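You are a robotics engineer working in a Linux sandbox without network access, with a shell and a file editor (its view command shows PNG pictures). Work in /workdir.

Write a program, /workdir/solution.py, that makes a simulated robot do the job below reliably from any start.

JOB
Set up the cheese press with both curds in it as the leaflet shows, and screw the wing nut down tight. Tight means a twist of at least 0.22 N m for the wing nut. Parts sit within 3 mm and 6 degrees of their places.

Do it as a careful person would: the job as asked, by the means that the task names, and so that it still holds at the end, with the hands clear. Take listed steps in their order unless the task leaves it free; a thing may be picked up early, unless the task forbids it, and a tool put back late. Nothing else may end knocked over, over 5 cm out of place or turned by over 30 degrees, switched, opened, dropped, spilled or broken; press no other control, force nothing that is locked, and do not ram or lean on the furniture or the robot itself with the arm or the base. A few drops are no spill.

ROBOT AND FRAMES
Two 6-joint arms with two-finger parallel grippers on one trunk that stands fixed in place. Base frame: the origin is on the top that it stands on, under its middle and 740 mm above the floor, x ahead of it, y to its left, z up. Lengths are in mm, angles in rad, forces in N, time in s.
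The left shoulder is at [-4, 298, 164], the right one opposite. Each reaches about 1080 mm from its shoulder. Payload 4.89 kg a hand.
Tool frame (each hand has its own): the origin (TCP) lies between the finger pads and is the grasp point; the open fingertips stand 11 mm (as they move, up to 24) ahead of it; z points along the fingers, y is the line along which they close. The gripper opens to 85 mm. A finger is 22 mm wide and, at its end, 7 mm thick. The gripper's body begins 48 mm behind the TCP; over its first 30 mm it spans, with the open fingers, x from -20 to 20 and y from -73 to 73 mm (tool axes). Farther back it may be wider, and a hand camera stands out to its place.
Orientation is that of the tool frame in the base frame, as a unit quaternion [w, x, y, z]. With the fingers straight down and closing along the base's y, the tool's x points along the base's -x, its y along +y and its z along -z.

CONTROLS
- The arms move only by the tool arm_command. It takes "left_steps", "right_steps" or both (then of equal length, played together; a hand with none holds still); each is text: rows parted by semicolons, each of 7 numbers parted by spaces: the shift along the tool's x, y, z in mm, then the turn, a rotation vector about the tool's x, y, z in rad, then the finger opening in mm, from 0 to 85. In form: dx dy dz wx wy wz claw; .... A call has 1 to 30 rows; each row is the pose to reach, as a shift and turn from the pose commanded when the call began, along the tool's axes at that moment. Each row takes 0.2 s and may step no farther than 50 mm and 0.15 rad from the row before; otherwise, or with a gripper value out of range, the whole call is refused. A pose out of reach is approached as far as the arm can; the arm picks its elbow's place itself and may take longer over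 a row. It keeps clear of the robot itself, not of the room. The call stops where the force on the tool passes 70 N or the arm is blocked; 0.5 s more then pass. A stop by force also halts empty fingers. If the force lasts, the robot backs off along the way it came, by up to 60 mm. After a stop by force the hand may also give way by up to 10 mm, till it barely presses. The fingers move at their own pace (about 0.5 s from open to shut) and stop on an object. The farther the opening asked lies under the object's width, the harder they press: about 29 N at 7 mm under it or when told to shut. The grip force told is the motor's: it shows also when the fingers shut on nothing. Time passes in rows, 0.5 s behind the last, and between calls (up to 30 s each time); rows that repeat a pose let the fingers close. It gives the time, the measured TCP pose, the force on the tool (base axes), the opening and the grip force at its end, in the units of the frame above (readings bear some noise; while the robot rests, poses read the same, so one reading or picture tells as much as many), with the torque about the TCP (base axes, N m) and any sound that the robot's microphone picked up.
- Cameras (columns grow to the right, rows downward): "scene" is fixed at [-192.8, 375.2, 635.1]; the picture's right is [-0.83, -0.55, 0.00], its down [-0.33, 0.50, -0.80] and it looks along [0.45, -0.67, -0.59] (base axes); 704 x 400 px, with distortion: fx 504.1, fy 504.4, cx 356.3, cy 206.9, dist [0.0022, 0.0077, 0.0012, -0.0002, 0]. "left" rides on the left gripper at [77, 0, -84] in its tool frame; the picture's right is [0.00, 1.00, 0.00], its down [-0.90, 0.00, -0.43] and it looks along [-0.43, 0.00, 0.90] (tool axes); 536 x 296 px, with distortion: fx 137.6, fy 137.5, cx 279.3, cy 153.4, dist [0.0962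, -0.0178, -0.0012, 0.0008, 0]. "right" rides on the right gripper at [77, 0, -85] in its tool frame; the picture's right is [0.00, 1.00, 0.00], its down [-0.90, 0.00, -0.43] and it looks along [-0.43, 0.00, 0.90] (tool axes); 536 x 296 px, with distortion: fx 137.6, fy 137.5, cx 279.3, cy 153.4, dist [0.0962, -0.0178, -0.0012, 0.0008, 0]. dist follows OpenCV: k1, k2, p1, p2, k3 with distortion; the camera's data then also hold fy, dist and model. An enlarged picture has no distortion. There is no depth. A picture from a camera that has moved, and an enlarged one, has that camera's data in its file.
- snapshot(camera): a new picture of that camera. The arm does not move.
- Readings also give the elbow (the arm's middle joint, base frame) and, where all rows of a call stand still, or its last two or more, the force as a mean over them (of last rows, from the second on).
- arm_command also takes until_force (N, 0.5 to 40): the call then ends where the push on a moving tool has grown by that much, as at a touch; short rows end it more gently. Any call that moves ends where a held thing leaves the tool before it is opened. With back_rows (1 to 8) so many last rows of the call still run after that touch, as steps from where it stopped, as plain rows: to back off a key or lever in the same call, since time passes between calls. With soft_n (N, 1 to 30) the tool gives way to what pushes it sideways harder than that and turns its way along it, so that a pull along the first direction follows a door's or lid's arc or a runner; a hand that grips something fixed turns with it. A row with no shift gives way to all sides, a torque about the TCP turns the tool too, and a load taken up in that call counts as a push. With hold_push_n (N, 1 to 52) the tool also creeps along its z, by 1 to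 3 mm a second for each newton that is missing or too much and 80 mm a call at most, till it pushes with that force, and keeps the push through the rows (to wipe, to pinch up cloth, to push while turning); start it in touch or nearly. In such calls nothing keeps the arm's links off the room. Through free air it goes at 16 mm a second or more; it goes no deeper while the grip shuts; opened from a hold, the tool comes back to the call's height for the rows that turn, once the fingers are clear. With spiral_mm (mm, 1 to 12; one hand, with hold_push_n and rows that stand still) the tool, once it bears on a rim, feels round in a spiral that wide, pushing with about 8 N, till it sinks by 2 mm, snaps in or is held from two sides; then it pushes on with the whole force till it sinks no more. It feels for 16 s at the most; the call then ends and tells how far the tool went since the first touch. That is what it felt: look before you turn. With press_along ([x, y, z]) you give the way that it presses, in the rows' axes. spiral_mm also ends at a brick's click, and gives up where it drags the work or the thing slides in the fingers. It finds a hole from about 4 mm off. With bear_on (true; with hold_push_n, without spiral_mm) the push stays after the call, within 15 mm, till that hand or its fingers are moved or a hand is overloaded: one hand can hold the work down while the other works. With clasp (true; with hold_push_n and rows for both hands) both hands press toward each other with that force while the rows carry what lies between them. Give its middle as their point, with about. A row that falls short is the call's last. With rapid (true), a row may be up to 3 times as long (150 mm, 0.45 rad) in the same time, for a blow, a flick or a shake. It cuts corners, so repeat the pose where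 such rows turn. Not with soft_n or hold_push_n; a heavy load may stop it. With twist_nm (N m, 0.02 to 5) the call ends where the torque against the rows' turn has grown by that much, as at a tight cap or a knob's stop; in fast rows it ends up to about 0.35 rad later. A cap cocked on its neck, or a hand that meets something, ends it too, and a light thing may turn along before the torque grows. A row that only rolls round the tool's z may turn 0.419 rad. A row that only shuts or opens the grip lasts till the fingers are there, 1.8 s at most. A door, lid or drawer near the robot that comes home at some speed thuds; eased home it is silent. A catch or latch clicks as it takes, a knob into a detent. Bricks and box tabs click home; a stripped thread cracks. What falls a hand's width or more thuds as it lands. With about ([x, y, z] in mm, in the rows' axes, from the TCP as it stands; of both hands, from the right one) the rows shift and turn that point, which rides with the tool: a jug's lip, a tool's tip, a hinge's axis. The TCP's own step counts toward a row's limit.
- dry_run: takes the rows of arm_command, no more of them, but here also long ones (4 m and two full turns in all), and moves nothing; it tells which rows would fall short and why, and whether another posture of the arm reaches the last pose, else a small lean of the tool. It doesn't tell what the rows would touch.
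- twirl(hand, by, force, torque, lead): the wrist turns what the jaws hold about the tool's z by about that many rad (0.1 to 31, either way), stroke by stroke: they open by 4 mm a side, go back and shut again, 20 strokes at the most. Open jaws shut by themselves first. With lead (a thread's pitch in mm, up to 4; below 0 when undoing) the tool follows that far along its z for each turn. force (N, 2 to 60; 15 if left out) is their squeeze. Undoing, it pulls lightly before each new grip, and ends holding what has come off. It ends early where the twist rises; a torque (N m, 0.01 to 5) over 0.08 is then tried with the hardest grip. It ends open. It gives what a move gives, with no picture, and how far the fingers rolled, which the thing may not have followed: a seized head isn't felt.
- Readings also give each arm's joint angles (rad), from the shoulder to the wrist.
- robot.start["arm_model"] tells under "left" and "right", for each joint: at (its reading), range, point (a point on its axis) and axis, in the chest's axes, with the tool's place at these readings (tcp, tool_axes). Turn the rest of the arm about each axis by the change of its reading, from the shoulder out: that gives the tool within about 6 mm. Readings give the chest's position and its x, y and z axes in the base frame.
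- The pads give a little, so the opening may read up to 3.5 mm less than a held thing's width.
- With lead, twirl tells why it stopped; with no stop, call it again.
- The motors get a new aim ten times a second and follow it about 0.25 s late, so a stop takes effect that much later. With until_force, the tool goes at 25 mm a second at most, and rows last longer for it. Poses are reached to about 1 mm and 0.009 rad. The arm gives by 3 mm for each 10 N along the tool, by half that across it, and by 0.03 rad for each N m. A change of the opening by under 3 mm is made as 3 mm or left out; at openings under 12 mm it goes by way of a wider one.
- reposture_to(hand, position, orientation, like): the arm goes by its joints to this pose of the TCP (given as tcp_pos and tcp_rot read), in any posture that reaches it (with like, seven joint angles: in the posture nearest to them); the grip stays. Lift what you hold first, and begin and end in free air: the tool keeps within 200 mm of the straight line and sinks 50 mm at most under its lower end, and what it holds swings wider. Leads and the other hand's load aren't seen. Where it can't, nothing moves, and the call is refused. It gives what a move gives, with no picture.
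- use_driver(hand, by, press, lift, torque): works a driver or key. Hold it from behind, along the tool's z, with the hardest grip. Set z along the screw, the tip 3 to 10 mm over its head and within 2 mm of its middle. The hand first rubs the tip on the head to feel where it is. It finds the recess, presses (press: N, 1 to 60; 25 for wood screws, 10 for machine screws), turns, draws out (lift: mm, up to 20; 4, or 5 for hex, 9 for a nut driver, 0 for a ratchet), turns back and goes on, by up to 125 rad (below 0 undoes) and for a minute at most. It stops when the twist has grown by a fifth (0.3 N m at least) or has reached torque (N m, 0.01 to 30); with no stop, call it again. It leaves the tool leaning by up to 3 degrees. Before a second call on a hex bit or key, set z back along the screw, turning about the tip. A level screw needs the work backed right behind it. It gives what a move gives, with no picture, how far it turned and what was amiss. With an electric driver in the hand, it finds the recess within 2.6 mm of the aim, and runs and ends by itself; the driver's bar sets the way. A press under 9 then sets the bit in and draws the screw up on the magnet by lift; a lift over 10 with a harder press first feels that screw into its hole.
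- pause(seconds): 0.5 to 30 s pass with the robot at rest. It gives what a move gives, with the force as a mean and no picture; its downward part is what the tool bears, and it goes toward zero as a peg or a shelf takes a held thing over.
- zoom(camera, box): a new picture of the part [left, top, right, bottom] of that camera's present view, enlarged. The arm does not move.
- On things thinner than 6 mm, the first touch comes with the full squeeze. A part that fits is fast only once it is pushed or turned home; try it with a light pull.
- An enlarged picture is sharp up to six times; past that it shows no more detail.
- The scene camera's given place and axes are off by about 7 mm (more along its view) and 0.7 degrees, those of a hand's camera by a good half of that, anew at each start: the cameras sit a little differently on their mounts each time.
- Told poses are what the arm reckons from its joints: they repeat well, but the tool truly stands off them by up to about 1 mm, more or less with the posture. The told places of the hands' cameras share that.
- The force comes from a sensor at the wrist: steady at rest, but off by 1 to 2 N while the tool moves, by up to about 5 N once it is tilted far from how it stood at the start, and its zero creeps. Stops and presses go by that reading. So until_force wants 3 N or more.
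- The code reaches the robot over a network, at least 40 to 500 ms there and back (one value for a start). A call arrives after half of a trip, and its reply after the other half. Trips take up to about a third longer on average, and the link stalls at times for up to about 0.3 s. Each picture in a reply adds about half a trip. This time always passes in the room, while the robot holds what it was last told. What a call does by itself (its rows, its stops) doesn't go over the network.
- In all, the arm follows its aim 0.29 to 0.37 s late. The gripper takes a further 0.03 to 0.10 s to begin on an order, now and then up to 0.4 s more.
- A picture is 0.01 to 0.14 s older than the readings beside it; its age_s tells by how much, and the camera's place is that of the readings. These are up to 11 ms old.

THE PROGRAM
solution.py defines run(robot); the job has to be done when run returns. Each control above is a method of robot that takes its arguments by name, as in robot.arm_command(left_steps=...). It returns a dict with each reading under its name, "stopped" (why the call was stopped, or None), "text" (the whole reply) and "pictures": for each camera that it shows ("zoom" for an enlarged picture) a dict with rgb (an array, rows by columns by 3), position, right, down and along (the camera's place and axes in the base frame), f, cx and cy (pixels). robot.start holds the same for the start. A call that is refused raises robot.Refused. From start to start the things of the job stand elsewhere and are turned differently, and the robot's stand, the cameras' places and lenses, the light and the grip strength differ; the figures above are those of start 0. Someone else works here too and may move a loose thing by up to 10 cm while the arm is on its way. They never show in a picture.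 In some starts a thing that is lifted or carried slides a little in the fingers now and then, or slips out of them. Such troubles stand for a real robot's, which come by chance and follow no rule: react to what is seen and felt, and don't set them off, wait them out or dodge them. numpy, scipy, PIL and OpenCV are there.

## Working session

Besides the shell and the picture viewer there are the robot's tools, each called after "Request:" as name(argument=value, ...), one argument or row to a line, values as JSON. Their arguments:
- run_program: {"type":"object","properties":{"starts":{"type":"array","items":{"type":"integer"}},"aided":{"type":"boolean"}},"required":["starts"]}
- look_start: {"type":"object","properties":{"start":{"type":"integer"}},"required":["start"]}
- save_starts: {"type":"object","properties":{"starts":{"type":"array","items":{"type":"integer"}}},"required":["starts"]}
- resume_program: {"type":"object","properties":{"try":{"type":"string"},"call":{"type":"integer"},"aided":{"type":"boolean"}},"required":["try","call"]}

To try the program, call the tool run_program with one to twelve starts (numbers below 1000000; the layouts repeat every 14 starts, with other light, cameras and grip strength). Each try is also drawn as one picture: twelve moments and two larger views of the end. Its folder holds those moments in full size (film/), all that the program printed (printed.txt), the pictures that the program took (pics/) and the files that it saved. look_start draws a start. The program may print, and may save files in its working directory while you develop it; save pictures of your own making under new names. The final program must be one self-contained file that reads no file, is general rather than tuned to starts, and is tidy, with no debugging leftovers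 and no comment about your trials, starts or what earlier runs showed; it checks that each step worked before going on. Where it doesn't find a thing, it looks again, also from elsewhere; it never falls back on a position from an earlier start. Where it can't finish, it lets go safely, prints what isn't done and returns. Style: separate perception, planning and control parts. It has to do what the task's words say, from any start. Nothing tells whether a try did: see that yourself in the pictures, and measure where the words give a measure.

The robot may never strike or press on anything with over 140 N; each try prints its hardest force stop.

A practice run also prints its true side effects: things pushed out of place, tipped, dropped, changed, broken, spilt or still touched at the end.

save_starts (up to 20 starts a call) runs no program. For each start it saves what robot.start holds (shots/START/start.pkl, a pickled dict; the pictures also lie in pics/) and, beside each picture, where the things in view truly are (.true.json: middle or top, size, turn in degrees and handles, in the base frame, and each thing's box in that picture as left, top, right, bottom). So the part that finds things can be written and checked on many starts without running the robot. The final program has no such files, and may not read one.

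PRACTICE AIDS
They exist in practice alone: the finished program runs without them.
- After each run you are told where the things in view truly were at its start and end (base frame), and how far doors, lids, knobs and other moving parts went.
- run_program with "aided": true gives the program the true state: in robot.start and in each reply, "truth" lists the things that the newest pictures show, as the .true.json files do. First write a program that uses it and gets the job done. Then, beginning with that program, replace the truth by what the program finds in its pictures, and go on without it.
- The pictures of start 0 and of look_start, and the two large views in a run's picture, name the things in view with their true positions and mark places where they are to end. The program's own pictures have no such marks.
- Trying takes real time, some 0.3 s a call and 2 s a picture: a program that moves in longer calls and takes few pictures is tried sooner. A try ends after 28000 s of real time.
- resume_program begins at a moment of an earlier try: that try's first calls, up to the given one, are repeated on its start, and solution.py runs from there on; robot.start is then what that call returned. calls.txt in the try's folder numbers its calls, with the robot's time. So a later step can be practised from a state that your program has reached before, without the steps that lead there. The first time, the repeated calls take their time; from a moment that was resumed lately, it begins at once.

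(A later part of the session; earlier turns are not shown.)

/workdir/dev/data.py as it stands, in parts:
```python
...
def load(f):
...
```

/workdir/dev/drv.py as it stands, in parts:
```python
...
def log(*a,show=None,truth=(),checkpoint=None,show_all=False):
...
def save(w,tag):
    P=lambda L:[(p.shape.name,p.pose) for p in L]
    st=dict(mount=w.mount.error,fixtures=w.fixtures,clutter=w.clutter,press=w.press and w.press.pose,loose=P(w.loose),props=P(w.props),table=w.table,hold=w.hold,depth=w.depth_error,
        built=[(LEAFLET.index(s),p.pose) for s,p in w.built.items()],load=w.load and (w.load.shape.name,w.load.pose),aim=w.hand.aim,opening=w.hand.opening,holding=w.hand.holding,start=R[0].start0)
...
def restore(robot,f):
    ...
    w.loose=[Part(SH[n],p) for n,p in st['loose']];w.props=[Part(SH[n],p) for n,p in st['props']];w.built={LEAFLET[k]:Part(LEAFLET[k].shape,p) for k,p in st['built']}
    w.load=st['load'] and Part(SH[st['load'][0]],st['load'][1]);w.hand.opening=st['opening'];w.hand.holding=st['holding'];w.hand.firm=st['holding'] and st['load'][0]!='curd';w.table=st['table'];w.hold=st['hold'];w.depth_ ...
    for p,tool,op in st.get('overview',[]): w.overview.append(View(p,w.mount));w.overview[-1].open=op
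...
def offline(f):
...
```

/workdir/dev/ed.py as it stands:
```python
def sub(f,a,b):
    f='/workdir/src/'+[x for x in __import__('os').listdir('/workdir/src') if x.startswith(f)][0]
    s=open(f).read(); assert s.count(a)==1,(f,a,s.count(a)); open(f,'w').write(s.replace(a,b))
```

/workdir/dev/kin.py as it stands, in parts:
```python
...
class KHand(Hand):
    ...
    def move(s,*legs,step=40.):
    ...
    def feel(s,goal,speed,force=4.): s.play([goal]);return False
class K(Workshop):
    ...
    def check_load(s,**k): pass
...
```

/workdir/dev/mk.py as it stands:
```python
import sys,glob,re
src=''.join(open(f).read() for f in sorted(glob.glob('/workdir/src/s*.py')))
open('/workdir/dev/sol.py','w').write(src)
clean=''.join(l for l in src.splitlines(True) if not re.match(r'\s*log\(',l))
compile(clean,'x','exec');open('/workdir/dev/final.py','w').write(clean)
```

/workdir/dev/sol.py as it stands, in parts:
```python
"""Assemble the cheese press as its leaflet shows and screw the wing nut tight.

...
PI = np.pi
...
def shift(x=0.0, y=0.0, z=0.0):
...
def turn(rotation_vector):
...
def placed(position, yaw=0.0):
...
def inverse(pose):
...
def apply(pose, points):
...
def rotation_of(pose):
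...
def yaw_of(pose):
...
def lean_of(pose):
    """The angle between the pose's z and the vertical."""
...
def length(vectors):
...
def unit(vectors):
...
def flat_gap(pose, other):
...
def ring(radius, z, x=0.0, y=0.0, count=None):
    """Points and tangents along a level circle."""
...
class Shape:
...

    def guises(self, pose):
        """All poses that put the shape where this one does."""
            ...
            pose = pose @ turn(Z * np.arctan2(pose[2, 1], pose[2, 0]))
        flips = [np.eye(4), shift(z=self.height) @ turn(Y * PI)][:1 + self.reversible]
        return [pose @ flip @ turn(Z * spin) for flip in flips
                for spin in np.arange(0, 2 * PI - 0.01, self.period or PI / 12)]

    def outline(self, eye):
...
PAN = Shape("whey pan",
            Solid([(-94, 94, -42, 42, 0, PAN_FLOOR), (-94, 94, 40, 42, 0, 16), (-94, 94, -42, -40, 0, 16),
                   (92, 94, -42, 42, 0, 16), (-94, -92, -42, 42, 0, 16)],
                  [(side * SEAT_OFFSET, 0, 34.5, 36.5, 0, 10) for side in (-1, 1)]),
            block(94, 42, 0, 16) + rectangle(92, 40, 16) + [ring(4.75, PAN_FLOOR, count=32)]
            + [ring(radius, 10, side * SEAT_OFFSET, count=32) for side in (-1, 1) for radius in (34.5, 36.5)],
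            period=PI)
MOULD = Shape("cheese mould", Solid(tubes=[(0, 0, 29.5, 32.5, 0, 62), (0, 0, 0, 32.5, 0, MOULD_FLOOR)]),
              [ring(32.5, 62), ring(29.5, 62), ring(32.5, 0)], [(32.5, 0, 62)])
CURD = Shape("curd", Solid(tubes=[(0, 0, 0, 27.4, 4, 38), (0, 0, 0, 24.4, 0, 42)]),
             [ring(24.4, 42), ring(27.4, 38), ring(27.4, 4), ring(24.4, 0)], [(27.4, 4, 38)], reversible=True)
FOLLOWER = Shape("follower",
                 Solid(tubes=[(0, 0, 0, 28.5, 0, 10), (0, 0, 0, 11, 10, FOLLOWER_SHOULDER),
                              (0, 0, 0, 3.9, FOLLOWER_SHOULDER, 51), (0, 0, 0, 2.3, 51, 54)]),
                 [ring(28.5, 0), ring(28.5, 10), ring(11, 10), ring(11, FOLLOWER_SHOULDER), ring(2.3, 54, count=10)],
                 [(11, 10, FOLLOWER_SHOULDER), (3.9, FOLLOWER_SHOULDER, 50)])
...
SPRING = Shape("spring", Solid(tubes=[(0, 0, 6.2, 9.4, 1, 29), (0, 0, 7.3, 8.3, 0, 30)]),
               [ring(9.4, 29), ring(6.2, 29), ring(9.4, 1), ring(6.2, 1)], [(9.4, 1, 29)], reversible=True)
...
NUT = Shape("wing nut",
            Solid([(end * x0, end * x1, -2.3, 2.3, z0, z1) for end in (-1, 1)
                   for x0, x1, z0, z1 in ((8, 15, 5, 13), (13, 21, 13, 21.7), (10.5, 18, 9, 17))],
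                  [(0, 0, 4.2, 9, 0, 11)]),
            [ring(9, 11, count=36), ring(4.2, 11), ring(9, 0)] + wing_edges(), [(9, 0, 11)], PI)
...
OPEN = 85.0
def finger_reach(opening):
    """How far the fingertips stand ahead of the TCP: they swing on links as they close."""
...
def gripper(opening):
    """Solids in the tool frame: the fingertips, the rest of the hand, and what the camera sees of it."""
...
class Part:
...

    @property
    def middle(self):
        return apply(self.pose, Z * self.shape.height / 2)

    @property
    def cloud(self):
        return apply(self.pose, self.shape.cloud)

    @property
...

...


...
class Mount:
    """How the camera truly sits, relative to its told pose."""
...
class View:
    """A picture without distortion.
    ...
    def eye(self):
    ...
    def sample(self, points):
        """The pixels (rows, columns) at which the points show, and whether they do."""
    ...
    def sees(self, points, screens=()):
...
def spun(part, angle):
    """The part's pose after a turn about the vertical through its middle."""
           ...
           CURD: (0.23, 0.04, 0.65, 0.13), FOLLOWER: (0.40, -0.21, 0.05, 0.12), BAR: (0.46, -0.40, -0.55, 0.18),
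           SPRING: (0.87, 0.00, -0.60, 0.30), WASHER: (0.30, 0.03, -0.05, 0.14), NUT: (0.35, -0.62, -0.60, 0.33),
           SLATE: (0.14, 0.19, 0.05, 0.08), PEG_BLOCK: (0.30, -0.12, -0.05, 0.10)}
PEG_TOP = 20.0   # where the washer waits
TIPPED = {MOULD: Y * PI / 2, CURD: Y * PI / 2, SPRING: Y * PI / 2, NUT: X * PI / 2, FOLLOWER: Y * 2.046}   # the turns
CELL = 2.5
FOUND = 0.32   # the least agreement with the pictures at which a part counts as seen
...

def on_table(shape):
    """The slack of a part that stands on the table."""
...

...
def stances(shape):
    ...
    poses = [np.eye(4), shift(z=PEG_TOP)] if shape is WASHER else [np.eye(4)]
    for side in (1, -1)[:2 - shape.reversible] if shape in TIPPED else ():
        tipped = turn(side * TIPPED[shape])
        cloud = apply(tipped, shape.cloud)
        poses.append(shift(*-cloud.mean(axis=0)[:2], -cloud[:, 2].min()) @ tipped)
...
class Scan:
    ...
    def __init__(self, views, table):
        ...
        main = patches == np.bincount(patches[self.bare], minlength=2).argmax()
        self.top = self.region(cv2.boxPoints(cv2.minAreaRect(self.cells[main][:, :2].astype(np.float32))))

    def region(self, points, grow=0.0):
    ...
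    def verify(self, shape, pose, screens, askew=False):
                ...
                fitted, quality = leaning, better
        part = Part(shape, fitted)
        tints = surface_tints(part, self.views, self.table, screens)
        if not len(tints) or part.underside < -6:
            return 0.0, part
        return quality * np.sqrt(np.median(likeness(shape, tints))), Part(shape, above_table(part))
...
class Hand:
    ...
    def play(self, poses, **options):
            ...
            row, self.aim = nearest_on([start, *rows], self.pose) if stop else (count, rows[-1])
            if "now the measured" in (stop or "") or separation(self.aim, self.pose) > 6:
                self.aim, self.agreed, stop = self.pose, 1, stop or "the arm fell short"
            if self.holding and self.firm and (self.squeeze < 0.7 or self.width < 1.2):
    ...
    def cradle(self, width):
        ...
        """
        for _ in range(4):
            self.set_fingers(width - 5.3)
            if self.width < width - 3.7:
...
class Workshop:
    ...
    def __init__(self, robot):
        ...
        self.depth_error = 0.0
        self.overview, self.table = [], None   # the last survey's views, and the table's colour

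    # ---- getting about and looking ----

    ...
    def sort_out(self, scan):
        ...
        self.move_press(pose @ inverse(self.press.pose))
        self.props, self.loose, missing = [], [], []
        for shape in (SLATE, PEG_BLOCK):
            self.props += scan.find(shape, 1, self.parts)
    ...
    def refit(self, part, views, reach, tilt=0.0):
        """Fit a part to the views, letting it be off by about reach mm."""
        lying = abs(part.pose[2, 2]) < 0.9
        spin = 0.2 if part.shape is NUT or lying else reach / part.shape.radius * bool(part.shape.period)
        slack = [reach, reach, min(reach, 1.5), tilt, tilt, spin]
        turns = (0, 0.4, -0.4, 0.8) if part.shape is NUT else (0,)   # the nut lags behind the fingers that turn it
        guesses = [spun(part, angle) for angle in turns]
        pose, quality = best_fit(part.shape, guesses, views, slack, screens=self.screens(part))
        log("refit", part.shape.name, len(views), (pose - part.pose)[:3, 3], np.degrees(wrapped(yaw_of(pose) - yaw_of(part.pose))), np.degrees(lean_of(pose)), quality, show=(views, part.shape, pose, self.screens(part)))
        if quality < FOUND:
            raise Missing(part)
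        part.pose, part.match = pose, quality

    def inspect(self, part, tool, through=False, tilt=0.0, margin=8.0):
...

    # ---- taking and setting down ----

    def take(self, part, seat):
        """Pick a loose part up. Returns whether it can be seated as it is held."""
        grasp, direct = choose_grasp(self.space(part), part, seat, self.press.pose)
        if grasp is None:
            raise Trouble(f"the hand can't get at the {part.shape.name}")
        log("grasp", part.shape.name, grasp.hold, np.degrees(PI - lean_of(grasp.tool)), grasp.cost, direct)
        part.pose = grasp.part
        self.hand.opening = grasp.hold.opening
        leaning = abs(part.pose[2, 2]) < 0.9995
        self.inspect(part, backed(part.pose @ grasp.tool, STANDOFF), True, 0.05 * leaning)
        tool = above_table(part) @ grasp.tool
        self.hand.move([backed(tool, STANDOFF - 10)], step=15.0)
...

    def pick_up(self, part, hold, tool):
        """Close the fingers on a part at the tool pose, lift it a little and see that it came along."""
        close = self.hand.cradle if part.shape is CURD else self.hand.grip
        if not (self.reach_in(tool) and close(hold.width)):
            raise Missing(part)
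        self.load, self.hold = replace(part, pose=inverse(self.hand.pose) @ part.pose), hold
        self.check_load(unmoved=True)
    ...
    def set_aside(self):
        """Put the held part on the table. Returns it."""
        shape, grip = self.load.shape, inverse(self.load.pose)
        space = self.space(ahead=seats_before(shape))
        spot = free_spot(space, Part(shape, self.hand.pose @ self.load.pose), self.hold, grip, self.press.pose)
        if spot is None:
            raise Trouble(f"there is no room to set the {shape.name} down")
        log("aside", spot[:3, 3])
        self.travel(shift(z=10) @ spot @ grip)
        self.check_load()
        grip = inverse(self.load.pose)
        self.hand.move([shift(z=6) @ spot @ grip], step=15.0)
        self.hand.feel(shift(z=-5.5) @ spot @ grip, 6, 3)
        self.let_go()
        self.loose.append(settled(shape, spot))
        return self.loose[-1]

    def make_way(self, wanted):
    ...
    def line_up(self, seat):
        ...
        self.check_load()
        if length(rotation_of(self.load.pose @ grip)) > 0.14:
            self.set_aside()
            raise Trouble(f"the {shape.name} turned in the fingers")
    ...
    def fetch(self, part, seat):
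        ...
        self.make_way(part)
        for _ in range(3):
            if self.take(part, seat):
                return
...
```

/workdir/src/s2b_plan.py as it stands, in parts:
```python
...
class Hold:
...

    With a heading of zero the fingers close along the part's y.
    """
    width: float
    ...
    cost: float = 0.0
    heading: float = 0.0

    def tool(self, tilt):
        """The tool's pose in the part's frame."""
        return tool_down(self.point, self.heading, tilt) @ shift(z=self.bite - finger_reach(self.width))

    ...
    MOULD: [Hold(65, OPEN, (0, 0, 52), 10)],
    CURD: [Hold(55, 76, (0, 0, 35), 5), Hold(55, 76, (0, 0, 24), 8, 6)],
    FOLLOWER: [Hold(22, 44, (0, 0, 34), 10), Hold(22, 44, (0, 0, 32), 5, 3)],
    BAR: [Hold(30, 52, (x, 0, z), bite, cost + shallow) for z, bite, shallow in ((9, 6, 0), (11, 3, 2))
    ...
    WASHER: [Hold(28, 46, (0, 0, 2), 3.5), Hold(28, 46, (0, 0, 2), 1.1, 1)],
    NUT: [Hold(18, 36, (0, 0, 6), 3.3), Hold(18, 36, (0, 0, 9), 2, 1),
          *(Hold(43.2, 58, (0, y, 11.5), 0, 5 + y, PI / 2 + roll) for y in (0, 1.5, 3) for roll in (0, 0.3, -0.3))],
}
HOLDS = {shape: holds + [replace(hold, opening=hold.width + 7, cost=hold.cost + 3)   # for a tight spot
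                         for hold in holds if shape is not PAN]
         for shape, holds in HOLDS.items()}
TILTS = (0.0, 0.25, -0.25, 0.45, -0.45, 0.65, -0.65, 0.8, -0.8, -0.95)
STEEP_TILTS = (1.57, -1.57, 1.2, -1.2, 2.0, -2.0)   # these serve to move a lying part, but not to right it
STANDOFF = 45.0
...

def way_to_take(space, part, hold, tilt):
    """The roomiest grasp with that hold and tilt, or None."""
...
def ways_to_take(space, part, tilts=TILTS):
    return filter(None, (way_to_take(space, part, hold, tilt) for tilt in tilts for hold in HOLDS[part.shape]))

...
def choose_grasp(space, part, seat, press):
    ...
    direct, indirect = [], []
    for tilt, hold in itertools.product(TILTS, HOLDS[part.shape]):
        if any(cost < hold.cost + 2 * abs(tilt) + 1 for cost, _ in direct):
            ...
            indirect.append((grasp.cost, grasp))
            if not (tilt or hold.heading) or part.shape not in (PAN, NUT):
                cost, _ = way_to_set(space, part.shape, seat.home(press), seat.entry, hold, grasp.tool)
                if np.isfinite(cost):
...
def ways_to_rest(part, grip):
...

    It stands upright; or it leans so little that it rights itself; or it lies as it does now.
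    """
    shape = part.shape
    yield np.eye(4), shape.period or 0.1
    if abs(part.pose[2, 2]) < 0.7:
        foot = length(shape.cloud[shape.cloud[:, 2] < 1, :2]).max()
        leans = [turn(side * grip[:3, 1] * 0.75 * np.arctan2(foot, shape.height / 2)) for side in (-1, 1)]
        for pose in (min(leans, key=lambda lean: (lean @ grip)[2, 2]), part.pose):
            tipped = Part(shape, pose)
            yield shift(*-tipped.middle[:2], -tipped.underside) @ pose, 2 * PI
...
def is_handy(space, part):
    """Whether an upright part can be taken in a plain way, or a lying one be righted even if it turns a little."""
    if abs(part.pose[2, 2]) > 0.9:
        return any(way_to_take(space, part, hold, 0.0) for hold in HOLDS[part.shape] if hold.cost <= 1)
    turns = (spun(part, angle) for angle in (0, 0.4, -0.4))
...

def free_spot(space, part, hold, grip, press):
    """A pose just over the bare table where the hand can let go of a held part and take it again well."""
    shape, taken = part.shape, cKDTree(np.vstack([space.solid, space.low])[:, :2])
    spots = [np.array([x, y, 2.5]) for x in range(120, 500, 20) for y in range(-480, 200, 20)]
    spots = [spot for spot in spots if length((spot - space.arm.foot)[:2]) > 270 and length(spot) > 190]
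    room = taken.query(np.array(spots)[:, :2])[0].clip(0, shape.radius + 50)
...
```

```bash
cd /workdir; cp -r src dev/src_031; cd dev; cat > e32.py <<'E'
from ed import sub
# --- control
sub('s3','''            if "now the measured" in (stop or "") or separation(self.aim, self.pose) > 6:
''','''            give = 0.6 * length(self.force)
            if "now the measured" in (stop or "") or separation(self.aim, self.pose) > 6 + give:
''')
# --- geometry
sub('s0','''        flips = [np.eye(4), shift(z=self.height) @ turn(Y * PI)][:1 + self.reversible]
        return [pose @ flip @ turn(Z * spin) for flip in flips
                for spin in np.arange(0, 2 * PI - 0.01, self.period or PI / 12)]
''','''        return [end @ turn(Z * spin) for end in (pose, self.upended(pose))[:1 + self.reversible]
                for spin in np.arange(0, 2 * PI - 0.01, self.period or PI / 12)]
''')
sub('s0','''    def guises(self, pose):''','''    def upended(self, pose):
        """The pose with the shape's top and bottom swapped."""
        return pose @ shift(z=self.height) @ turn(Y * PI)

    def guises(self, pose):''')
sub('s0','''    @property
    def underside(self):
        return self.cloud[:, 2].min()
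''','''    @property
    def underside(self):
        return self.cloud[:, 2].min()

    @property
    def tipped(self):
        return self.pose[2, 2] < (-0.9 if self.shape.reversible else -2) + 0 or False
''')
sub('s0','''        return self.pose[2, 2] < (-0.9 if self.shape.reversible else -2) + 0 or False
''','''        """Whether it lies on its side or stands on its head."""
        return all(pose[2, 2] < 0.75 for pose in (self.pose, self.shape.upended(self.pose))[:1 + self.shape.reversible])
''')
# --- perception
sub('s1b','NUT: (0.35, -0.62, -0.60, 0.33)','NUT: (0.40, -0.70, -0.60, 0.35)')
sub('s1b','''TIPPED = {MOULD: Y * PI / 2, CURD: Y * PI / 2, SPRING: Y * PI / 2, NUT: X * PI / 2, FOLLOWER: Y * 2.046}   # the turns
''','''# The turns by which parts fall over.
FALLS = {MOULD: [Y * PI / 2], CURD: [Y * PI / 2], SPRING: [Y * PI / 2], FOLLOWER: [Y * 2.046, -Y * 2.046],
         NUT: [side * X * lean for lean in (PI / 2, 2.12) for side in (1, -1)]}
''')
sub('s1b','''    for side in (1, -1)[:2 - shape.reversible] if shape in TIPPED else ():
        tipped = turn(side * TIPPED[shape])
        cloud''','''    for tipped in map(turn, FALLS.get(shape, ())):
        cloud''')
sub('s1b','''def on_table(shape):''','''def right_way_up(mould, views, screens):
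    """A mould's outline is the same both ways up, but its open end is lit more unevenly. Returns its pose."""
    def openness(pose):
        points = apply(pose, np.vstack([ring(radius, MOULD.height)[0] for radius in (10, 20, 27.5)]))
        total = 0.0
        for view in views:
            seen = view.sees(points, screens)
            if seen.mean() > 0.7 and unit(view.eye - points.mean(axis=0)) @ pose[:3, 2] > 0.2:
                brightness = view.tints[view.sample(points[seen])[0]][:, 2]
                total += np.ptp(np.percentile(brightness, [8, 92])) - 0.33
        return total

    return max((mould.pose, MOULD.upended(mould.pose)), key=openness)


def rolls(part):
    """Poses worth trying for a part: a nut may have turned about its own axis."""
    angles = (0, 0.35, -0.35, 0.75) if part.shape is NUT else (0,)
    return [part.pose @ turn(Z * angle) for angle in angles]


def on_table(shape):''')
sub('s1b','''        self.top = self.region(cv2.boxPoints(cv2.minAreaRect(self.cells[main][:, :2].astype(np.float32))))
''','''        self.corners = cv2.boxPoints(cv2.minAreaRect(self.cells[main][:, :2].astype(np.float32)))
        self.top = self.region(self.corners)
''')
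sub('s1b','''        part = Part(shape, fitted)
        tints''','''        part = Part(shape, fitted)
        if shape is MOULD:
            part.pose = right_way_up(part, self.views, screens)
        tints''')
# --- planning
sub('s2b','''    With a heading of zero the fingers close along the part's y.
    """''','''    With a heading of zero the fingers close along the part's y. aside moves them along their own width.
    """''')
sub('s2b','''    heading: float = 0.0

''','''    aside: float = 0.0
    heading: float = 0.0

''')
sub('s2b','shift(z=self.bite - finger_reach(self.width))','shift(self.aside, 0, self.bite - finger_reach(self.width))')
sub('s2b','''    CURD: [Hold(55, 76, (0, 0, 35), 5), Hold(55, 76, (0, 0, 24), 8, 6)],
''','''    CURD: [Hold(55, 76, (0, 0, 35), 5), Hold(55, 76, (0, 0, 24), 8, 6)],
''')
sub('s2b','''    NUT: [Hold(18, 36, (0, 0, 6), 3.3), Hold(18, 36, (0, 0, 9), 2, 1),
          *(Hold(43.2, 58, (0, y, 11.5), 0, 5 + y, PI / 2 + roll) for y in (0, 1.5, 3) for roll in (0, 0.3, -0.3))],
}
HOLDS = {shape: holds + [replace(hold, opening=hold.width + 7, cost=hold.cost + 3)   # for a tight spot
                         for hold in holds if shape is not PAN]
         for shape, holds in HOLDS.items()}
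''','''    NUT: [Hold(18, 36, (0, 0, 6), 3.3), Hold(18, 36, (0, 0, 9), 2, 1)],
}
# For righting a part: a curd is held where it balances, a nut by its wing tips with the pads' corners.
RIGHTING_HOLDS = {
    MOULD: [*HOLDS[MOULD], Hold(65, OPEN, (0, 0, 14), 10, 2)],
    CURD: [Hold(55, 76, (0, 0, 21), 8)],
    NUT: [Hold(43, 58, (0, 0, 16), bite, cost, side * aside) for side in (-1, 1)
          for aside, bite, cost in ((5.5, 5.5, 0), (2, 7.3, 0), (8, 3, 2), (2, 3.5, 2))],
}
''')
sub('s2b','STEEP_TILTS = (1.57, -1.57, 1.2, -1.2, 2.0, -2.0)   # these serve to move a lying part, but not to right it',
 'STEEP_TILTS = (1.57, -1.57, 1.25, -1.25, 2.0, -2.0, 2.4, -2.4)   # with these a tipped part is not righted in one go')
sub('s2b','''def way_to_take(space, part, hold, tilt):''','''def holds_for(part):
    """The ways to hold a part as it rests now, the last ones for a tight spot."""
    holds = HOLDS[part.shape]
    if part.tipped and part.shape in RIGHTING_HOLDS:
        level = np.arctan2(part.pose[2, 1], part.pose[2, 0]) if part.shape.period else 0.0
        holds = [replace(hold, heading=level) for hold in RIGHTING_HOLDS[part.shape]]
    return holds + [replace(hold, opening=hold.width + 7, cost=hold.cost + 3) for hold in holds if part.shape is not PAN]


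def way_to_take(space, part, hold, tilt):''')
sub('s2b','for tilt in tilts for hold in HOLDS[part.shape]))','for tilt in tilts for hold in holds_for(part)))')
sub('s2b','itertools.product(TILTS, HOLDS[part.shape]):','itertools.product(TILTS, holds_for(part)):')
sub('s2b','''            if not (tilt or hold.heading) or part.shape not in (PAN, NUT):
''','''            if not (tilt and part.shape in (PAN, NUT) or part.tipped and part.shape in (CURD, NUT)):
''')
sub('s2b','''    It stands upright; or it leans so little that it rights itself; or it lies as it does now.
    """''','''    It stands upright; or it leans so little that it rights itself; or it lies, the nearer to upright the better.
    """''')
sub('s2b','''    if abs(part.pose[2, 2]) < 0.7:
        foot''','''    if part.tipped:
        foot''')
sub('s2b','''        for pose in (min(leans, key=lambda lean: (lean @ grip)[2, 2]), part.pose):
''','''        halfway = [pose for pose in stances(shape)[1:2] if lean_of(pose) < lean_of(part.pose) - 0.3]
        for pose in (min(leans, key=lambda lean: (lean @ grip)[2, 2]), *halfway, part.pose):
''')
sub('s2b','''    if abs(part.pose[2, 2]) > 0.9:
        return any(way_to_take(space, part, hold, 0.0) for hold in HOLDS[part.shape] if hold.cost <= 1)''','''    if not part.tipped:
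        return any(way_to_take(space, part, hold, 0.0) for hold in holds_for(part) if hold.cost <= 1)''')
sub('s2b','''def free_spot(space, part, hold, grip, press):
    """A pose just over the bare table where the hand can let go of a held part and take it again well."""
    shape, taken = part.shape, cKDTree(np.vstack([space.solid, space.low])[:, :2])
    spots = [np.array([x, y, 2.5]) for x in range(120, 500, 20) for y in range(-480, 200, 20)]
''','''def free_spot(space, part, hold, grip, press, table):
    """A pose just over the bare table where the hand can let go of a held part and take it again well.

    table is the corners of the table's top.
    """
    shape, taken = part.shape, cKDTree(np.vstack([space.solid, space.low])[:, :2])
    spots = [np.array([x, y, 2.5]) for x in range(120, 500, 20) for y in range(-480, 200, 20)
             if cv2.pointPolygonTest(table, (x, y), True) > max(shape.radius, 70)]
''')
# --- job
sub('s4','''        self.overview, self.table = [], None   # the last survey's views, and the table's colour
''','''        self.overview, self.table = [], None   # the last survey's views, and the table's colour
        self.table_corners = None
''')
sub('s4','''        self.props, self.loose, missing = [], [], []
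''','''        self.props, self.loose, self.table_corners, missing = [], [], scan.corners, []
''')
sub('s4','''        lying = abs(part.pose[2, 2]) < 0.9
        spin = 0.2 if part.shape is NUT or lying else reach / part.shape.radius * bool(part.shape.period)
        slack = [reach, reach, min(reach, 1.5), tilt, tilt, spin]
        turns = (0, 0.4, -0.4, 0.8) if part.shape is NUT else (0,)   # the nut lags behind the fingers that turn it
        guesses = [spun(part, angle) for angle in turns]
        pose, quality = best_fit(part.shape, guesses, views, slack, screens=self.screens(part))
''','''        shape, screens = part.shape, self.screens(part)
        spin = 0.2 if shape is NUT or part.tipped else reach / shape.radius * bool(shape.period)
        slack = [reach, reach, min(reach, 1.5), tilt, tilt, spin]
        pose, quality = best_fit(shape, rolls(part), views, slack, screens=screens)
''')
sub('s4','''        if quality < FOUND:
            raise Missing(part)
        part.pose, part.match = pose, quality
''','''        if quality < 0.5 and part in self.loose:
            wide, better = fit(shape, pose, views, [10, 10, *slack[2:]], screens=screens)
            if better > quality + 0.15:
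                pose, quality = fit(shape, wide, views, slack, screens=screens)
        if quality < FOUND:
            raise Missing(part)
        part.pose, part.match = pose, quality
        if shape is MOULD and part in self.loose:
            part.pose = right_way_up(part, views, screens)
''')
sub('s4','''    def take(self, part, seat):
        """Pick a loose part up. Returns whether it can be seated as it is held."""
        grasp, direct = choose_grasp(self.space(part), part, seat, self.press.pose)
        if grasp is None:
            raise Trouble(f"the hand can't get at the {part.shape.name}")
        log("grasp", part.shape.name, grasp.hold, np.degrees(PI - lean_of(grasp.tool)), grasp.cost, direct)
        part.pose = grasp.part
        self.hand.opening = grasp.hold.opening
        leaning = abs(part.pose[2, 2]) < 0.9995
        self.inspect(part, backed(part.pose @ grasp.tool, STANDOFF), True, 0.05 * leaning)
        tool''','''    def approach(self, part, seat):
        """Come up to a loose part and measure it; plan anew if it lies otherwise than thought.

        Returns the grasp, and whether it also serves to seat the part.
        """
        for leeway in (5, 8, 12):
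            grasp, direct = choose_grasp(self.space(part), part, seat, self.press.pose)
            if grasp is None:
                raise Trouble(f"the hand can't get at the {part.shape.name}")
            log("grasp", part.shape.name, grasp.hold, np.degrees(PI - lean_of(grasp.tool)), grasp.cost, direct)
            part.pose, self.hand.opening = grasp.part, grasp.hold.opening
            leaning = abs(part.pose[2, 2]) < 0.9995
            self.inspect(part, backed(part.pose @ grasp.tool, STANDOFF), True, 0.05 * leaning)
            if separation(part.pose, grasp.part) < 2 * leeway and flat_gap(part.pose, grasp.part) < leeway:
                return grasp, direct
        raise Missing(part)

    def take(self, part, seat):
        """Pick a loose part up. Returns whether it can be seated as it is held."""
        grasp, direct = self.approach(part, seat)
        tool''')
sub('s4','''    def pick_up(self, part, hold, tool):
        """Close the fingers on a part at the tool pose, lift it a little and see that it came along."""
        close = self.hand.cradle if part.shape is CURD else self.hand.grip
        if not (self.reach_in(tool) and close(hold.width)):
            raise Missing(part)
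''','''    def skim(self, tool, hold):
        """Touch the table with the open fingers, and rise so that they just clear it as they close."""
        swing = (finger_reach(hold.width) - finger_reach(hold.opening)) * -tool[2, 2]
        if not (self.reach_in(shift(z=3) @ tool) and self.hand.feel(shift(z=-8) @ tool, 4, 3)):
            return False
        height = (self.hand.pose - tool)[2, 3] + swing + 0.7
        log("skim", height, self.hand.force)
        self.hand.move([shift(z=height) @ tool], step=4.0)
        return abs(height) < 4

    def pick_up(self, part, hold, tool):
        """Close the fingers on a part at the tool pose, lift it a little and see that it came along."""
        low = apply(tool, gripper(round(hold.width))[0].corners)[:, 2].min() < 2.2
        close = self.hand.cradle if part.shape is CURD else self.hand.grip
        if not ((self.skim(tool, hold) if low else self.reach_in(tool)) and close(hold.width)):
            raise Missing(part)
''')
sub('s4','''        shape, grip = self.load.shape, inverse(self.load.pose)
        space = self.space(ahead=seats_before(shape))
        spot = free_spot(space, Part(shape, self.hand.pose @ self.load.pose), self.hold, grip, self.press.pose)
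        if spot is None:
            raise Trouble(f"there is no room to set the {shape.name} down")
        log("aside", spot[:3, 3])
        self.travel(shift(z=10) @ spot @ grip)
        self.check_load()
        grip = inverse(self.load.pose)
        self.hand.move([shift(z=6) @ spot @ grip], step=15.0)
        self.hand.feel(shift(z=-5.5) @ spot @ grip, 6, 3)
        self.let_go()
        self.loose.append(settled(shape, spot))
        return self.loose[-1]
''','''        shape, space = self.load.shape, self.space(ahead=seats_before(self.load.shape))
        for _ in range(3):
            grip, held = inverse(self.load.pose), Part(shape, self.hand.pose @ self.load.pose)
            spot = free_spot(space, held, self.hold, grip, self.press.pose, self.table_corners)
            if spot is None:
                raise Trouble(f"there is no room to set the {shape.name} down")
            log("aside", spot[:3, 3], np.degrees(lean_of(spot)))
            self.travel(shift(z=10) @ spot @ grip)
            self.check_load()
            if not self.has_turned(grip):
                break
        gap = Part(shape, self.hand.aim @ self.load.pose).underside
        self.hand.move([shift(z=min(8 - gap, 0)) @ self.hand.aim], step=15.0)
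        self.hand.feel(shift(z=-11) @ self.hand.aim, 6, 3)
        self.loose.append(settled(shape, self.hand.pose @ self.load.pose))
        self.let_go()
        return self.loose[-1]
''')
sub('s4','''    # ---- taking and setting down ----
''','''    def has_turned(self, grip):
        """Whether the held part no longer lies as it did when the tool's pose in its frame was grip."""
        return length(rotation_of(self.load.pose @ grip)) > 0.14

    # ---- taking and setting down ----
''')
sub('s4','''        if length(rotation_of(self.load.pose @ grip)) > 0.14:
            self.set_aside()''','''        if self.has_turned(grip):
            self.set_aside()''')
sub('s4','''        for _ in range(3):
            if self.take(part, seat):''','''        for _ in range(4):
            if self.take(part, seat):''')
E
python3 e32.py && python3 mk.py; grep -n "def settled" -A6 ../src/s2b_plan.py; cat kin.py u10.py
```

```text
319:def settled(shape, pose):
320-    """The part as it comes to rest when it is let go on the table in that pose."""
321-    if pose[2, 2] > 0.7:
322-        pose = placed(pose[:3, 3], yaw_of(pose))
323-    return Part(shape, shift(z=-Part(shape, pose).underside) @ pose)
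324-
325-
"""offline planner test: no physics, no pictures"""
import sys,re
from drv import *
import drv
from data import FILES,tag
sol.log=lambda *a,**k: (NOTES.append(' '.join(map(fmt,a))) if a[0] in('aside','no route') or (a[0]=='grasp' and (a[3]>1 or a[2].cost)) else None)
NOTES=[]
class KHand(Hand):
    def __init__(s,arm):
        s.arm=arm;s.aim=s.pose=tool_down([480,-300,380],0);s.opening=s.width=85;s.holding=False;s.force=s.torque=np.zeros(3);s.rowsn=0
    def play(s,poses,**o):
        for p in poses:
            if s.arm.solve(p) is None: NOTES.append('UNREACH '+ps(p));break
        s.rowsn+=len(poses);s.aim=s.pose=poses[-1]
    def move(s,*legs,step=40.):
        path=[s.aim]
        for leg in legs: path+=paced(path[-1],leg,step)
        s.play(path)
    def set_fingers(s,o): s.opening=s.width=o
    def grip(s,w): s.opening=w-8;s.width=w;s.holding=True;return True
    def cradle(s,w): s.opening=s.width=w-5.3;s.holding=True;return True
    def feel(s,goal,speed,force=4.): s.play([goal]);return False
class K(Workshop):
    def look(s,*a,**k): return None
    def refit(s,*a,**k): pass
    def check_load(s,**k): pass
    def take_stock(s): s.survey(SURVEY)
    def stroke(s,nut,sweep,before):
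        if sweep<PI-.01: NOTES.append('sweep %.2f'%sweep)
        s.hand.play([screwed(s.hand.aim,nut.pose,sweep)]);nut.pose=screwed(nut.pose,nut.pose,sweep);return .5*(nut.pose[2,3]<WASHER_TOP),nut.pose[2,3]<WASHER_TOP
    def align_press(s,v): pass
FX=pickle.load(open('../runs/025_start10/state_103_trouble.pkl','rb'))
def make(t,seed):
    parts,clutter=LOADER(t)
    w=K.__new__(K);w.arm=Arm(FX['start'],'right');w.hand=KHand(w.arm);w.fixtures=FX['fixtures'];w.clutter=clutter;w.built={};w.load=w.hold=None;w.overview=[]
    w.press=[p for p in parts if p.shape is PRESS][0];w.props=[p for p in parts if p.shape in(SLATE,PEG_BLOCK)];w.loose=[p for p in parts if p.shape in HOLDS]
    rs=np.random.default_rng(seed)
    if seed:
        for k in range(3):
            p=[w.press,*w.loose][rs.integers(len(w.loose)+1) if k else 0]
            if abs(p.pose[2,3])>3 or lean_of(p.pose)>.05: continue
            other=cKDTree(np.vstack([clutter]+[q.cloud for q in parts if q is not p])[:,:2])
            for _ in range(60):
                a=rs.uniform(0,2*PI);d=rs.uniform(30,100);T=shift(d*np.cos(a),d*np.sin(a))@p.pose@turn(Z*rs.uniform(-.4,.4));c=apply(T,p.shape.cloud)[:,:2]
                if other.query(c)[0].min()>8 and length(c-[60,-420]).min()>85 and length(c).min()>70 and c[:,0].min()>20:
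                    p.pose=T;NOTES.append('moved %s to %s'%(p.shape.name,T[:2,3].round()));break
    return w
def LOADER(t):
    d=pickle.load(open(f'det_{t}.pkl','rb'))
    return [Part(SH[n],p) for n,p in d[1]],d[2]
if __name__=='__main__':
  for seed in map(int,sys.argv[1].split(',')):
    for t in (sys.argv[2:] or map(tag,FILES)):
        NOTES.clear();w=make(t,seed);t0=time.time();res='ok'
        try:
            for seat in LEAFLET:
                w.fit_part(seat)
                if seat.shape is CURD:
                    n=w.hand.rowsn;w.nudge(seat,shift(.1))
                    if n==w.hand.rowsn: NOTES.append('NO NUDGE')
            w.tighten()
        except Trouble as e: res='FAIL %s: %s'%(seat.shape.name,e)
        keep=NOTES if res!='ok' else [n for n in NOTES if not n.startswith(('grasp','moved'))]
        print('layout',int(t)%14,'tag',t,'seed',seed,res,'cpu %.0f'%(time.time()-t0),'rows',w.hand.rowsn,'|',' ; '.join(re.sub(r'Hold\(.*cost=([\d.]+)\)',r'h\1',n) for n in keep[-7:]),flush=True)
from kin import *
import stress
stress.log=sol.log
for t,shapes in(('9',(MOULD,CURD,FOLLOWER)),('11',(SPRING,WASHER,NUT))):
  if t!=sys.argv[1]: continue
  w=make(t,0);rs=np.random.default_rng(1);todo=list(shapes)
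  for seat in LEAFLET:
    t0=time.time();NOTES.clear()
    if seat.shape in todo:
        todo.remove(seat.shape);stress.lay(w,seat,rs);p=w.loose[-1];st=min(stances(p.shape),key=lambda s:abs(s[2,2]-p.pose[2,2]) if len(stances(p.shape))>1 else 0)
        if p.shape not in(WASHER,NUT): z=p.pose[:3,2];p.pose=placed([*p.middle[:2],0],np.arctan2(z[1],z[0]))@stances(p.shape)[1]
        NOTES.append('laid')
    try: w.fit_part(seat)
    except Trouble as e: print('FAIL',e)
    if NOTES: print(seat.shape.name,'%.0f s'%(time.time()-t0),' ; '.join(re.sub(r'Hold\(.*cost=([\d.]+).*?\)',r'h\1',n) for n in NOTES),flush=True)
```

```bash
cd /workdir/dev; cat > e33.py <<'E'
from ed import sub
sub('s2b','''    if pose[2, 2] > 0.7:
        pose = placed(pose[:3, 3], yaw_of(pose))
    return Part(shape, shift(z=-Part(shape, pose).underside) @ pose)
''','''    if not Part(shape, pose).tipped:
        foot = min(pose, shape.upended(pose), key=lambda end: end[2, 3])
        pose = placed(foot[:3, 3], yaw_of(foot))
    return Part(shape, shift(z=-Part(shape, pose).underside) @ pose)
''')
sub('s4','for leeway in (5, 8, 12):','for leeway in (9, 15, 25):')
sub('s4','if separation(part.pose, grasp.part) < 2 * leeway and flat_gap(part.pose, grasp.part) < leeway:','if separation(part.pose, grasp.part) < leeway:')
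E
python3 e33.py; python3 mk.py
sed -i "s/table=w.table,hold=w.hold/table=w.table,corners=w.table_corners,hold=w.hold/; s/w.table=st\['table'\];/w.table=st['table'];w.table_corners=st.get('corners',np.float32([[-100,-510],[690,-510],[690,330],[-100,330]]));/" drv.py
sed -i "s/w.load=w.hold=None;w.overview=\[\]/w.load=w.hold=None;w.overview=[];w.table_corners=np.float32([[-100,-510],[690,-510],[690,330],[-100,330]])/; s/    def check_load(s,\*\*k): pass/    def check_load(s,**k): pass\n    def skim(s,tool,hold): NOTES.append('skim');return s.reach_in(tool)/" kin.py
cat > h3.py <<'E'
from drv import *
import drv
sol.log=lambda *a,**k: print('  ',*map(fmt,a)) if a[:2] in(('find','wing nut'),('find','cheese mould')) else None
for f in sys.argv[1:]:
    w=offline(f);t=time.time();scan=Scan(w.overview,w.table);print(f[8:],scan.corners.round().tolist())
    for shape,n in((MOULD,2),(NUT,1)):
        if any(p.shape is shape for p in w.loose) or shape is NUT:
            r=scan.find(shape,n,[p for p in w.parts if p.shape is not shape or p not in w.loose]);print('     ',[(p.middle.round().tolist(),round(np.degrees(lean_of(p.pose))),p.pose[:2,2].round(1).tolist()) for p in r],'%.0fs'%(time.time()-t))
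E
OMP_NUM_THREADS=1 python3 h3.py ../runs/031_start82/state_{031,491}_stock.pkl ../runs/031_start72/state_{409,447}_stock.pkl ../runs/031_start77/state_154_stock.pkl ../runs/031_start80/state_{158,208}_stock.pkl ../runs/031_start7{5,8,9}/state_031_stock.pkl  $(ls ../runs/026_start50/state_*_stock.pkl | tail -1)
cat > h4.py <<'E'
from drv import *
bad=0;n=0
for f in sorted(glob.glob('../runs/031*/v*_refit_mould.pkl')):
    a,name,pose,err,vs=pickle.load(open(f,'rb'));m=Mount(err)
    views=[View(p,m,[(gripper(round(wd))[2],sc[0])]) for p,sc,wd in vs];r=right_way_up(Part(MOULD,pose),views,[]);n+=1
    if r is not pose: print(f[8:],'flip',round(np.degrees(lean_of(pose))),pose[:3,3].round())
print(n)
E
python3 h4.py
```

```text
031_start82/state_031_stock.pkl [[-68.0, 337.0], [-68.0, -502.0], [722.0, -502.0], [722.0, 337.0]]
   find cheese mould 0.74@[361, 132, 31] 0.68@[251, 86, 31]
      [([361.0, 132.0, 31.0], 0, [0.0, 0.0]), ([251.0, 86.0, 31.0], 0, [0.0, 0.0])] 5s
   find wing nut 0.46@[278, -459, 11] 0.24@[275, -462, 8] 0.17@[274, -463, 9] 0.14@[273, -463, 10]
      [([278.0, -459.0, 11.0], 0, [0.0, 0.0])] 9s
031_start82/state_491_stock.pkl [[-68.0, 337.0], [-68.0, -502.0], [722.0, -502.0], [722.0, 337.0]]
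   find wing nut 0.35@[336, -487, 8] 0.34@[336, -487, 8] 0.24@[338, -484, 14] 0.15@[556, 288, 9]
      [([336.0, -487.0, 8.0], 121, [-0.5, -0.7])] 6s
031_start72/state_409_stock.pkl [[-68.0, 337.0], [-68.0, -500.0], [722.0, -500.0], [722.0, 337.0]]
   find wing nut 0.48@[253, -256, 8] 0.43@[253, -256, 8]
      [([253.0, -256.0, 8.0], 121, [0.8, -0.4])] 4s
031_start72/state_447_stock.pkl [[-68.0, 337.0], [-68.0, -502.0], [722.0, -502.0], [722.0, 337.0]]
   find wing nut 0.46@[246, -259, 10] 0.45@[246, -259, 9]
      [([246.0, -259.0, 10.0], 95, [0.9, -0.4])] 5s
031_start77/state_154_stock.pkl [[-68.0, 337.0], [-68.0, -600.0], [722.0, -600.0], [722.0, 337.0]]
   find cheese mould 0.76@[229, 46, 31] 0.70@[165, -159, 32] 0.25@[232, 44, 32]
      [([229.0, 46.0, 31.0], 0, [0.0, 0.0]), ([165.0, -159.0, 32.0], 90, [-1.0, 0.2])] 5s
   find wing nut 0.53@[235, -559, 11] 0.22@[330, 242, 11] 0.18@[232, -564, 10] 0.18@[230, -560, 9]
      [([235.0, -559.0, 11.0], 0, [0.0, 0.0])] 10s
031_start80/state_158_stock.pkl [[-68.0, -552.0], [722.0, -552.0], [722.0, 338.0], [-68.0, 338.0]]
   find cheese mould 0.74@[130, 15, 31] 0.64@[296, 59, 32] 0.27@[133, 17, 32]
      [([130.0, 15.0, 31.0], 0, [0.0, 0.0]), ([296.0, 59.0, 32.0], 90, [-0.8, -0.6])] 5s
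   find wing nut 0.47@[152, -514, 11] 0.19@[552, 220, 13] 0.18@[156, -514, 12] 0.17@[555, 226, 9]
      [([152.0, -514.0, 11.0], 0, [0.0, 0.0])] 9s
031_start80/state_208_stock.pkl [[-67.0, -552.0], [722.0, -552.0], [722.0, 337.0], [-67.0, 337.0]]
   find cheese mould 0.76@[130, 15, 31] 0.49@[229, 27, 31] 0.26@[131, 17, 34]
      [([130.0, 15.0, 31.0], 0, [0.0, 0.0]), ([229.0, 27.0, 31.0], 180, [0.0, 0.0])] 5s
   find wing nut 0.46@[152, -514, 11] 0.15@[555, 219, 10] 0.14@[554, 221, 8] 0.09@[323, 219, 11]
      [([152.0, -514.0, 11.0], 0, [0.0, 0.0])] 10s
031_start75/state_031_stock.pkl [[-68.0, 337.0], [-68.0, -502.0], [722.0, -502.0], [722.0, 337.0]]
   find cheese mould 0.71@[184, 4, 31] 0.70@[181, 109, 31] 0.27@[189, 2, 32]
      [([184.0, 4.0, 31.0], 0, [0.0, 0.0]), ([181.0, 109.0, 31.0], 0, [0.0, 0.0])] 5s
   find wing nut 0.45@[208, -472, 11] 0.24@[205, -475, 8] 0.17@[205, -471, 10] 0.17@[312, 319, 11]
      [([208.0, -472.0, 11.0], 0, [0.0, 0.0])] 11s
031_start78/state_031_stock.pkl [[-68.0, -502.0], [725.0, -502.0], [725.0, 338.0], [-68.0, 338.0]]
   find cheese mould 0.77@[103, 35, 31] 0.76@[248, -12, 31]
      [([103.0, 35.0, 31.0], 0, [0.0, 0.0]), ([248.0, -12.0, 31.0], 0, [0.0, 0.0])] 5s
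   find wing nut 0.42@[196, -476, 11] 0.20@[558, 286, 11] 0.19@[195, -480, 8] 0.18@[552, 281, 14]
      [([196.0, -476.0, 11.0], 0, [0.0, 0.0])] 11s
031_start79/state_031_stock.pkl [[-68.0, 337.0], [-68.0, -500.0], [722.0, -500.0], [722.0, 337.0]]
   find cheese mould 0.71@[268, 85, 31] 0.71@[143, 62, 31] 0.28@[271, 85, 32]
      [([268.0, 85.0, 31.0], 0, [0.0, 0.0]), ([143.0, 62.0, 31.0], 0, [0.0, 0.0])] 5s
   find wing nut 0.48@[480, -477, 11] 0.24@[481, -481, 8] 0.18@[482, -479, 9]
      [([480.0, -477.0, 11.0], 0, [0.0, 0.0])] 9s
026_start50/state_595_stock.pkl [[-68.0, -502.0], [722.0, -502.0], [722.0, 338.0], [-68.0, 338.0]]
   find wing nut 0.42@[228, -411, 9] 0.24@[226, -410, 8]
      [([228.0, -411.0, 9.0], 93, [-0.4, 0.9])] 6s
031_start77/v159_refit_mould.pkl flip 89 [ 194. -166.   32.]
031_start77/v180_refit_mould.pkl flip 1 [ 367. -234.   29.]
031_start77/v218_refit_mould.pkl flip 0 [ 369. -235.   26.]
031_start77/v229_refit_mould.pkl flip 0 [ 368. -235.   26.]
031_start77/v240_refit_mould.pkl flip 0 [ 368. -235.   26.]
031_start77/v300_refit_mould.pkl flip 0 [ 368. -235.   26.]
031_start77/v359_refit_mould.pkl flip 0 [ 368. -235.   26.]
031_start77/v370_refit_mould.pkl flip 0 [ 368. -235.   26.]
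031_start77/v381_refit_mould.pkl flip 0 [ 368. -235.   26.]
031_start77/v442_refit_mould.pkl flip 0 [ 368. -235.   26.]
031_start77/v453_refit_mould.pkl flip 0 [ 368. -235.   26.]
031_start77/v464_refit_mould.pkl flip 0 [ 368. -235.   26.]
031_start77/v524_refit_mould.pkl flip 0 [ 368. -235.   26.]
031_start77/v536_refit_mould.pkl flip 0 [ 368. -235.   26.]
031_start77/v547_refit_mould.pkl flip 0 [ 368. -235.   26.]
031_start77/v606_refit_mould.pkl flip 0 [ 368. -235.   26.]
031_start77/v617_refit_mould.pkl flip 0 [ 368. -235.   26.]
031_start77/v628_refit_mould.pkl flip 0 [ 368. -235.   26.]
031_start80/v212_refit_mould.pkl flip 0 [230.  27.  -3.]
031_start80/v233_refit_mould.pkl flip 0 [ 422. -200.   25.]
031_start80/v272_refit_mould.pkl flip 0 [ 422. -201.   25.]
031_start80/v283_refit_mould.pkl flip 0 [ 423. -201.   25.]
031_start80/v294_refit_mould.pkl flip 0 [ 422. -201.   25.]
031_start80/v354_refit_mould.pkl flip 0 [ 423. -201.   25.]
031_start80/v366_refit_mould.pkl flip 0 [ 422. -201.   25.]
031_start80/v377_refit_mould.pkl flip 0 [ 422. -201.   25.]
031_start80/v437_refit_mould.pkl flip 0 [ 422. -201.   26.]
031_start80/v448_refit_mould.pkl flip 0 [ 423. -201.   25.]
031_start80/v459_refit_mould.pkl flip 0 [ 422. -201.   25.]
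031_start80/v519_refit_mould.pkl flip 0 [ 422. -201.   25.]
031_start80/v530_refit_mould.pkl flip 0 [ 423. -201.   25.]
031_start80/v541_refit_mould.pkl flip 0 [ 423. -201.   25.]
031_start80/v601_refit_mould.pkl flip 0 [ 423. -201.   25.]
031_start80/v612_refit_mould.pkl flip 0 [ 423. -201.   25.]
031_start80/v623_refit_mould.pkl flip 0 [ 423. -200.   25.]
031_start80/v682_refit_mould.pkl flip 0 [ 422. -201.   25.]
031_start80/v694_refit_mould.pkl flip 0 [ 422. -201.   25.]
031_start80/v705_refit_mould.pkl flip 0 [ 422. -201.   25.]
155
```

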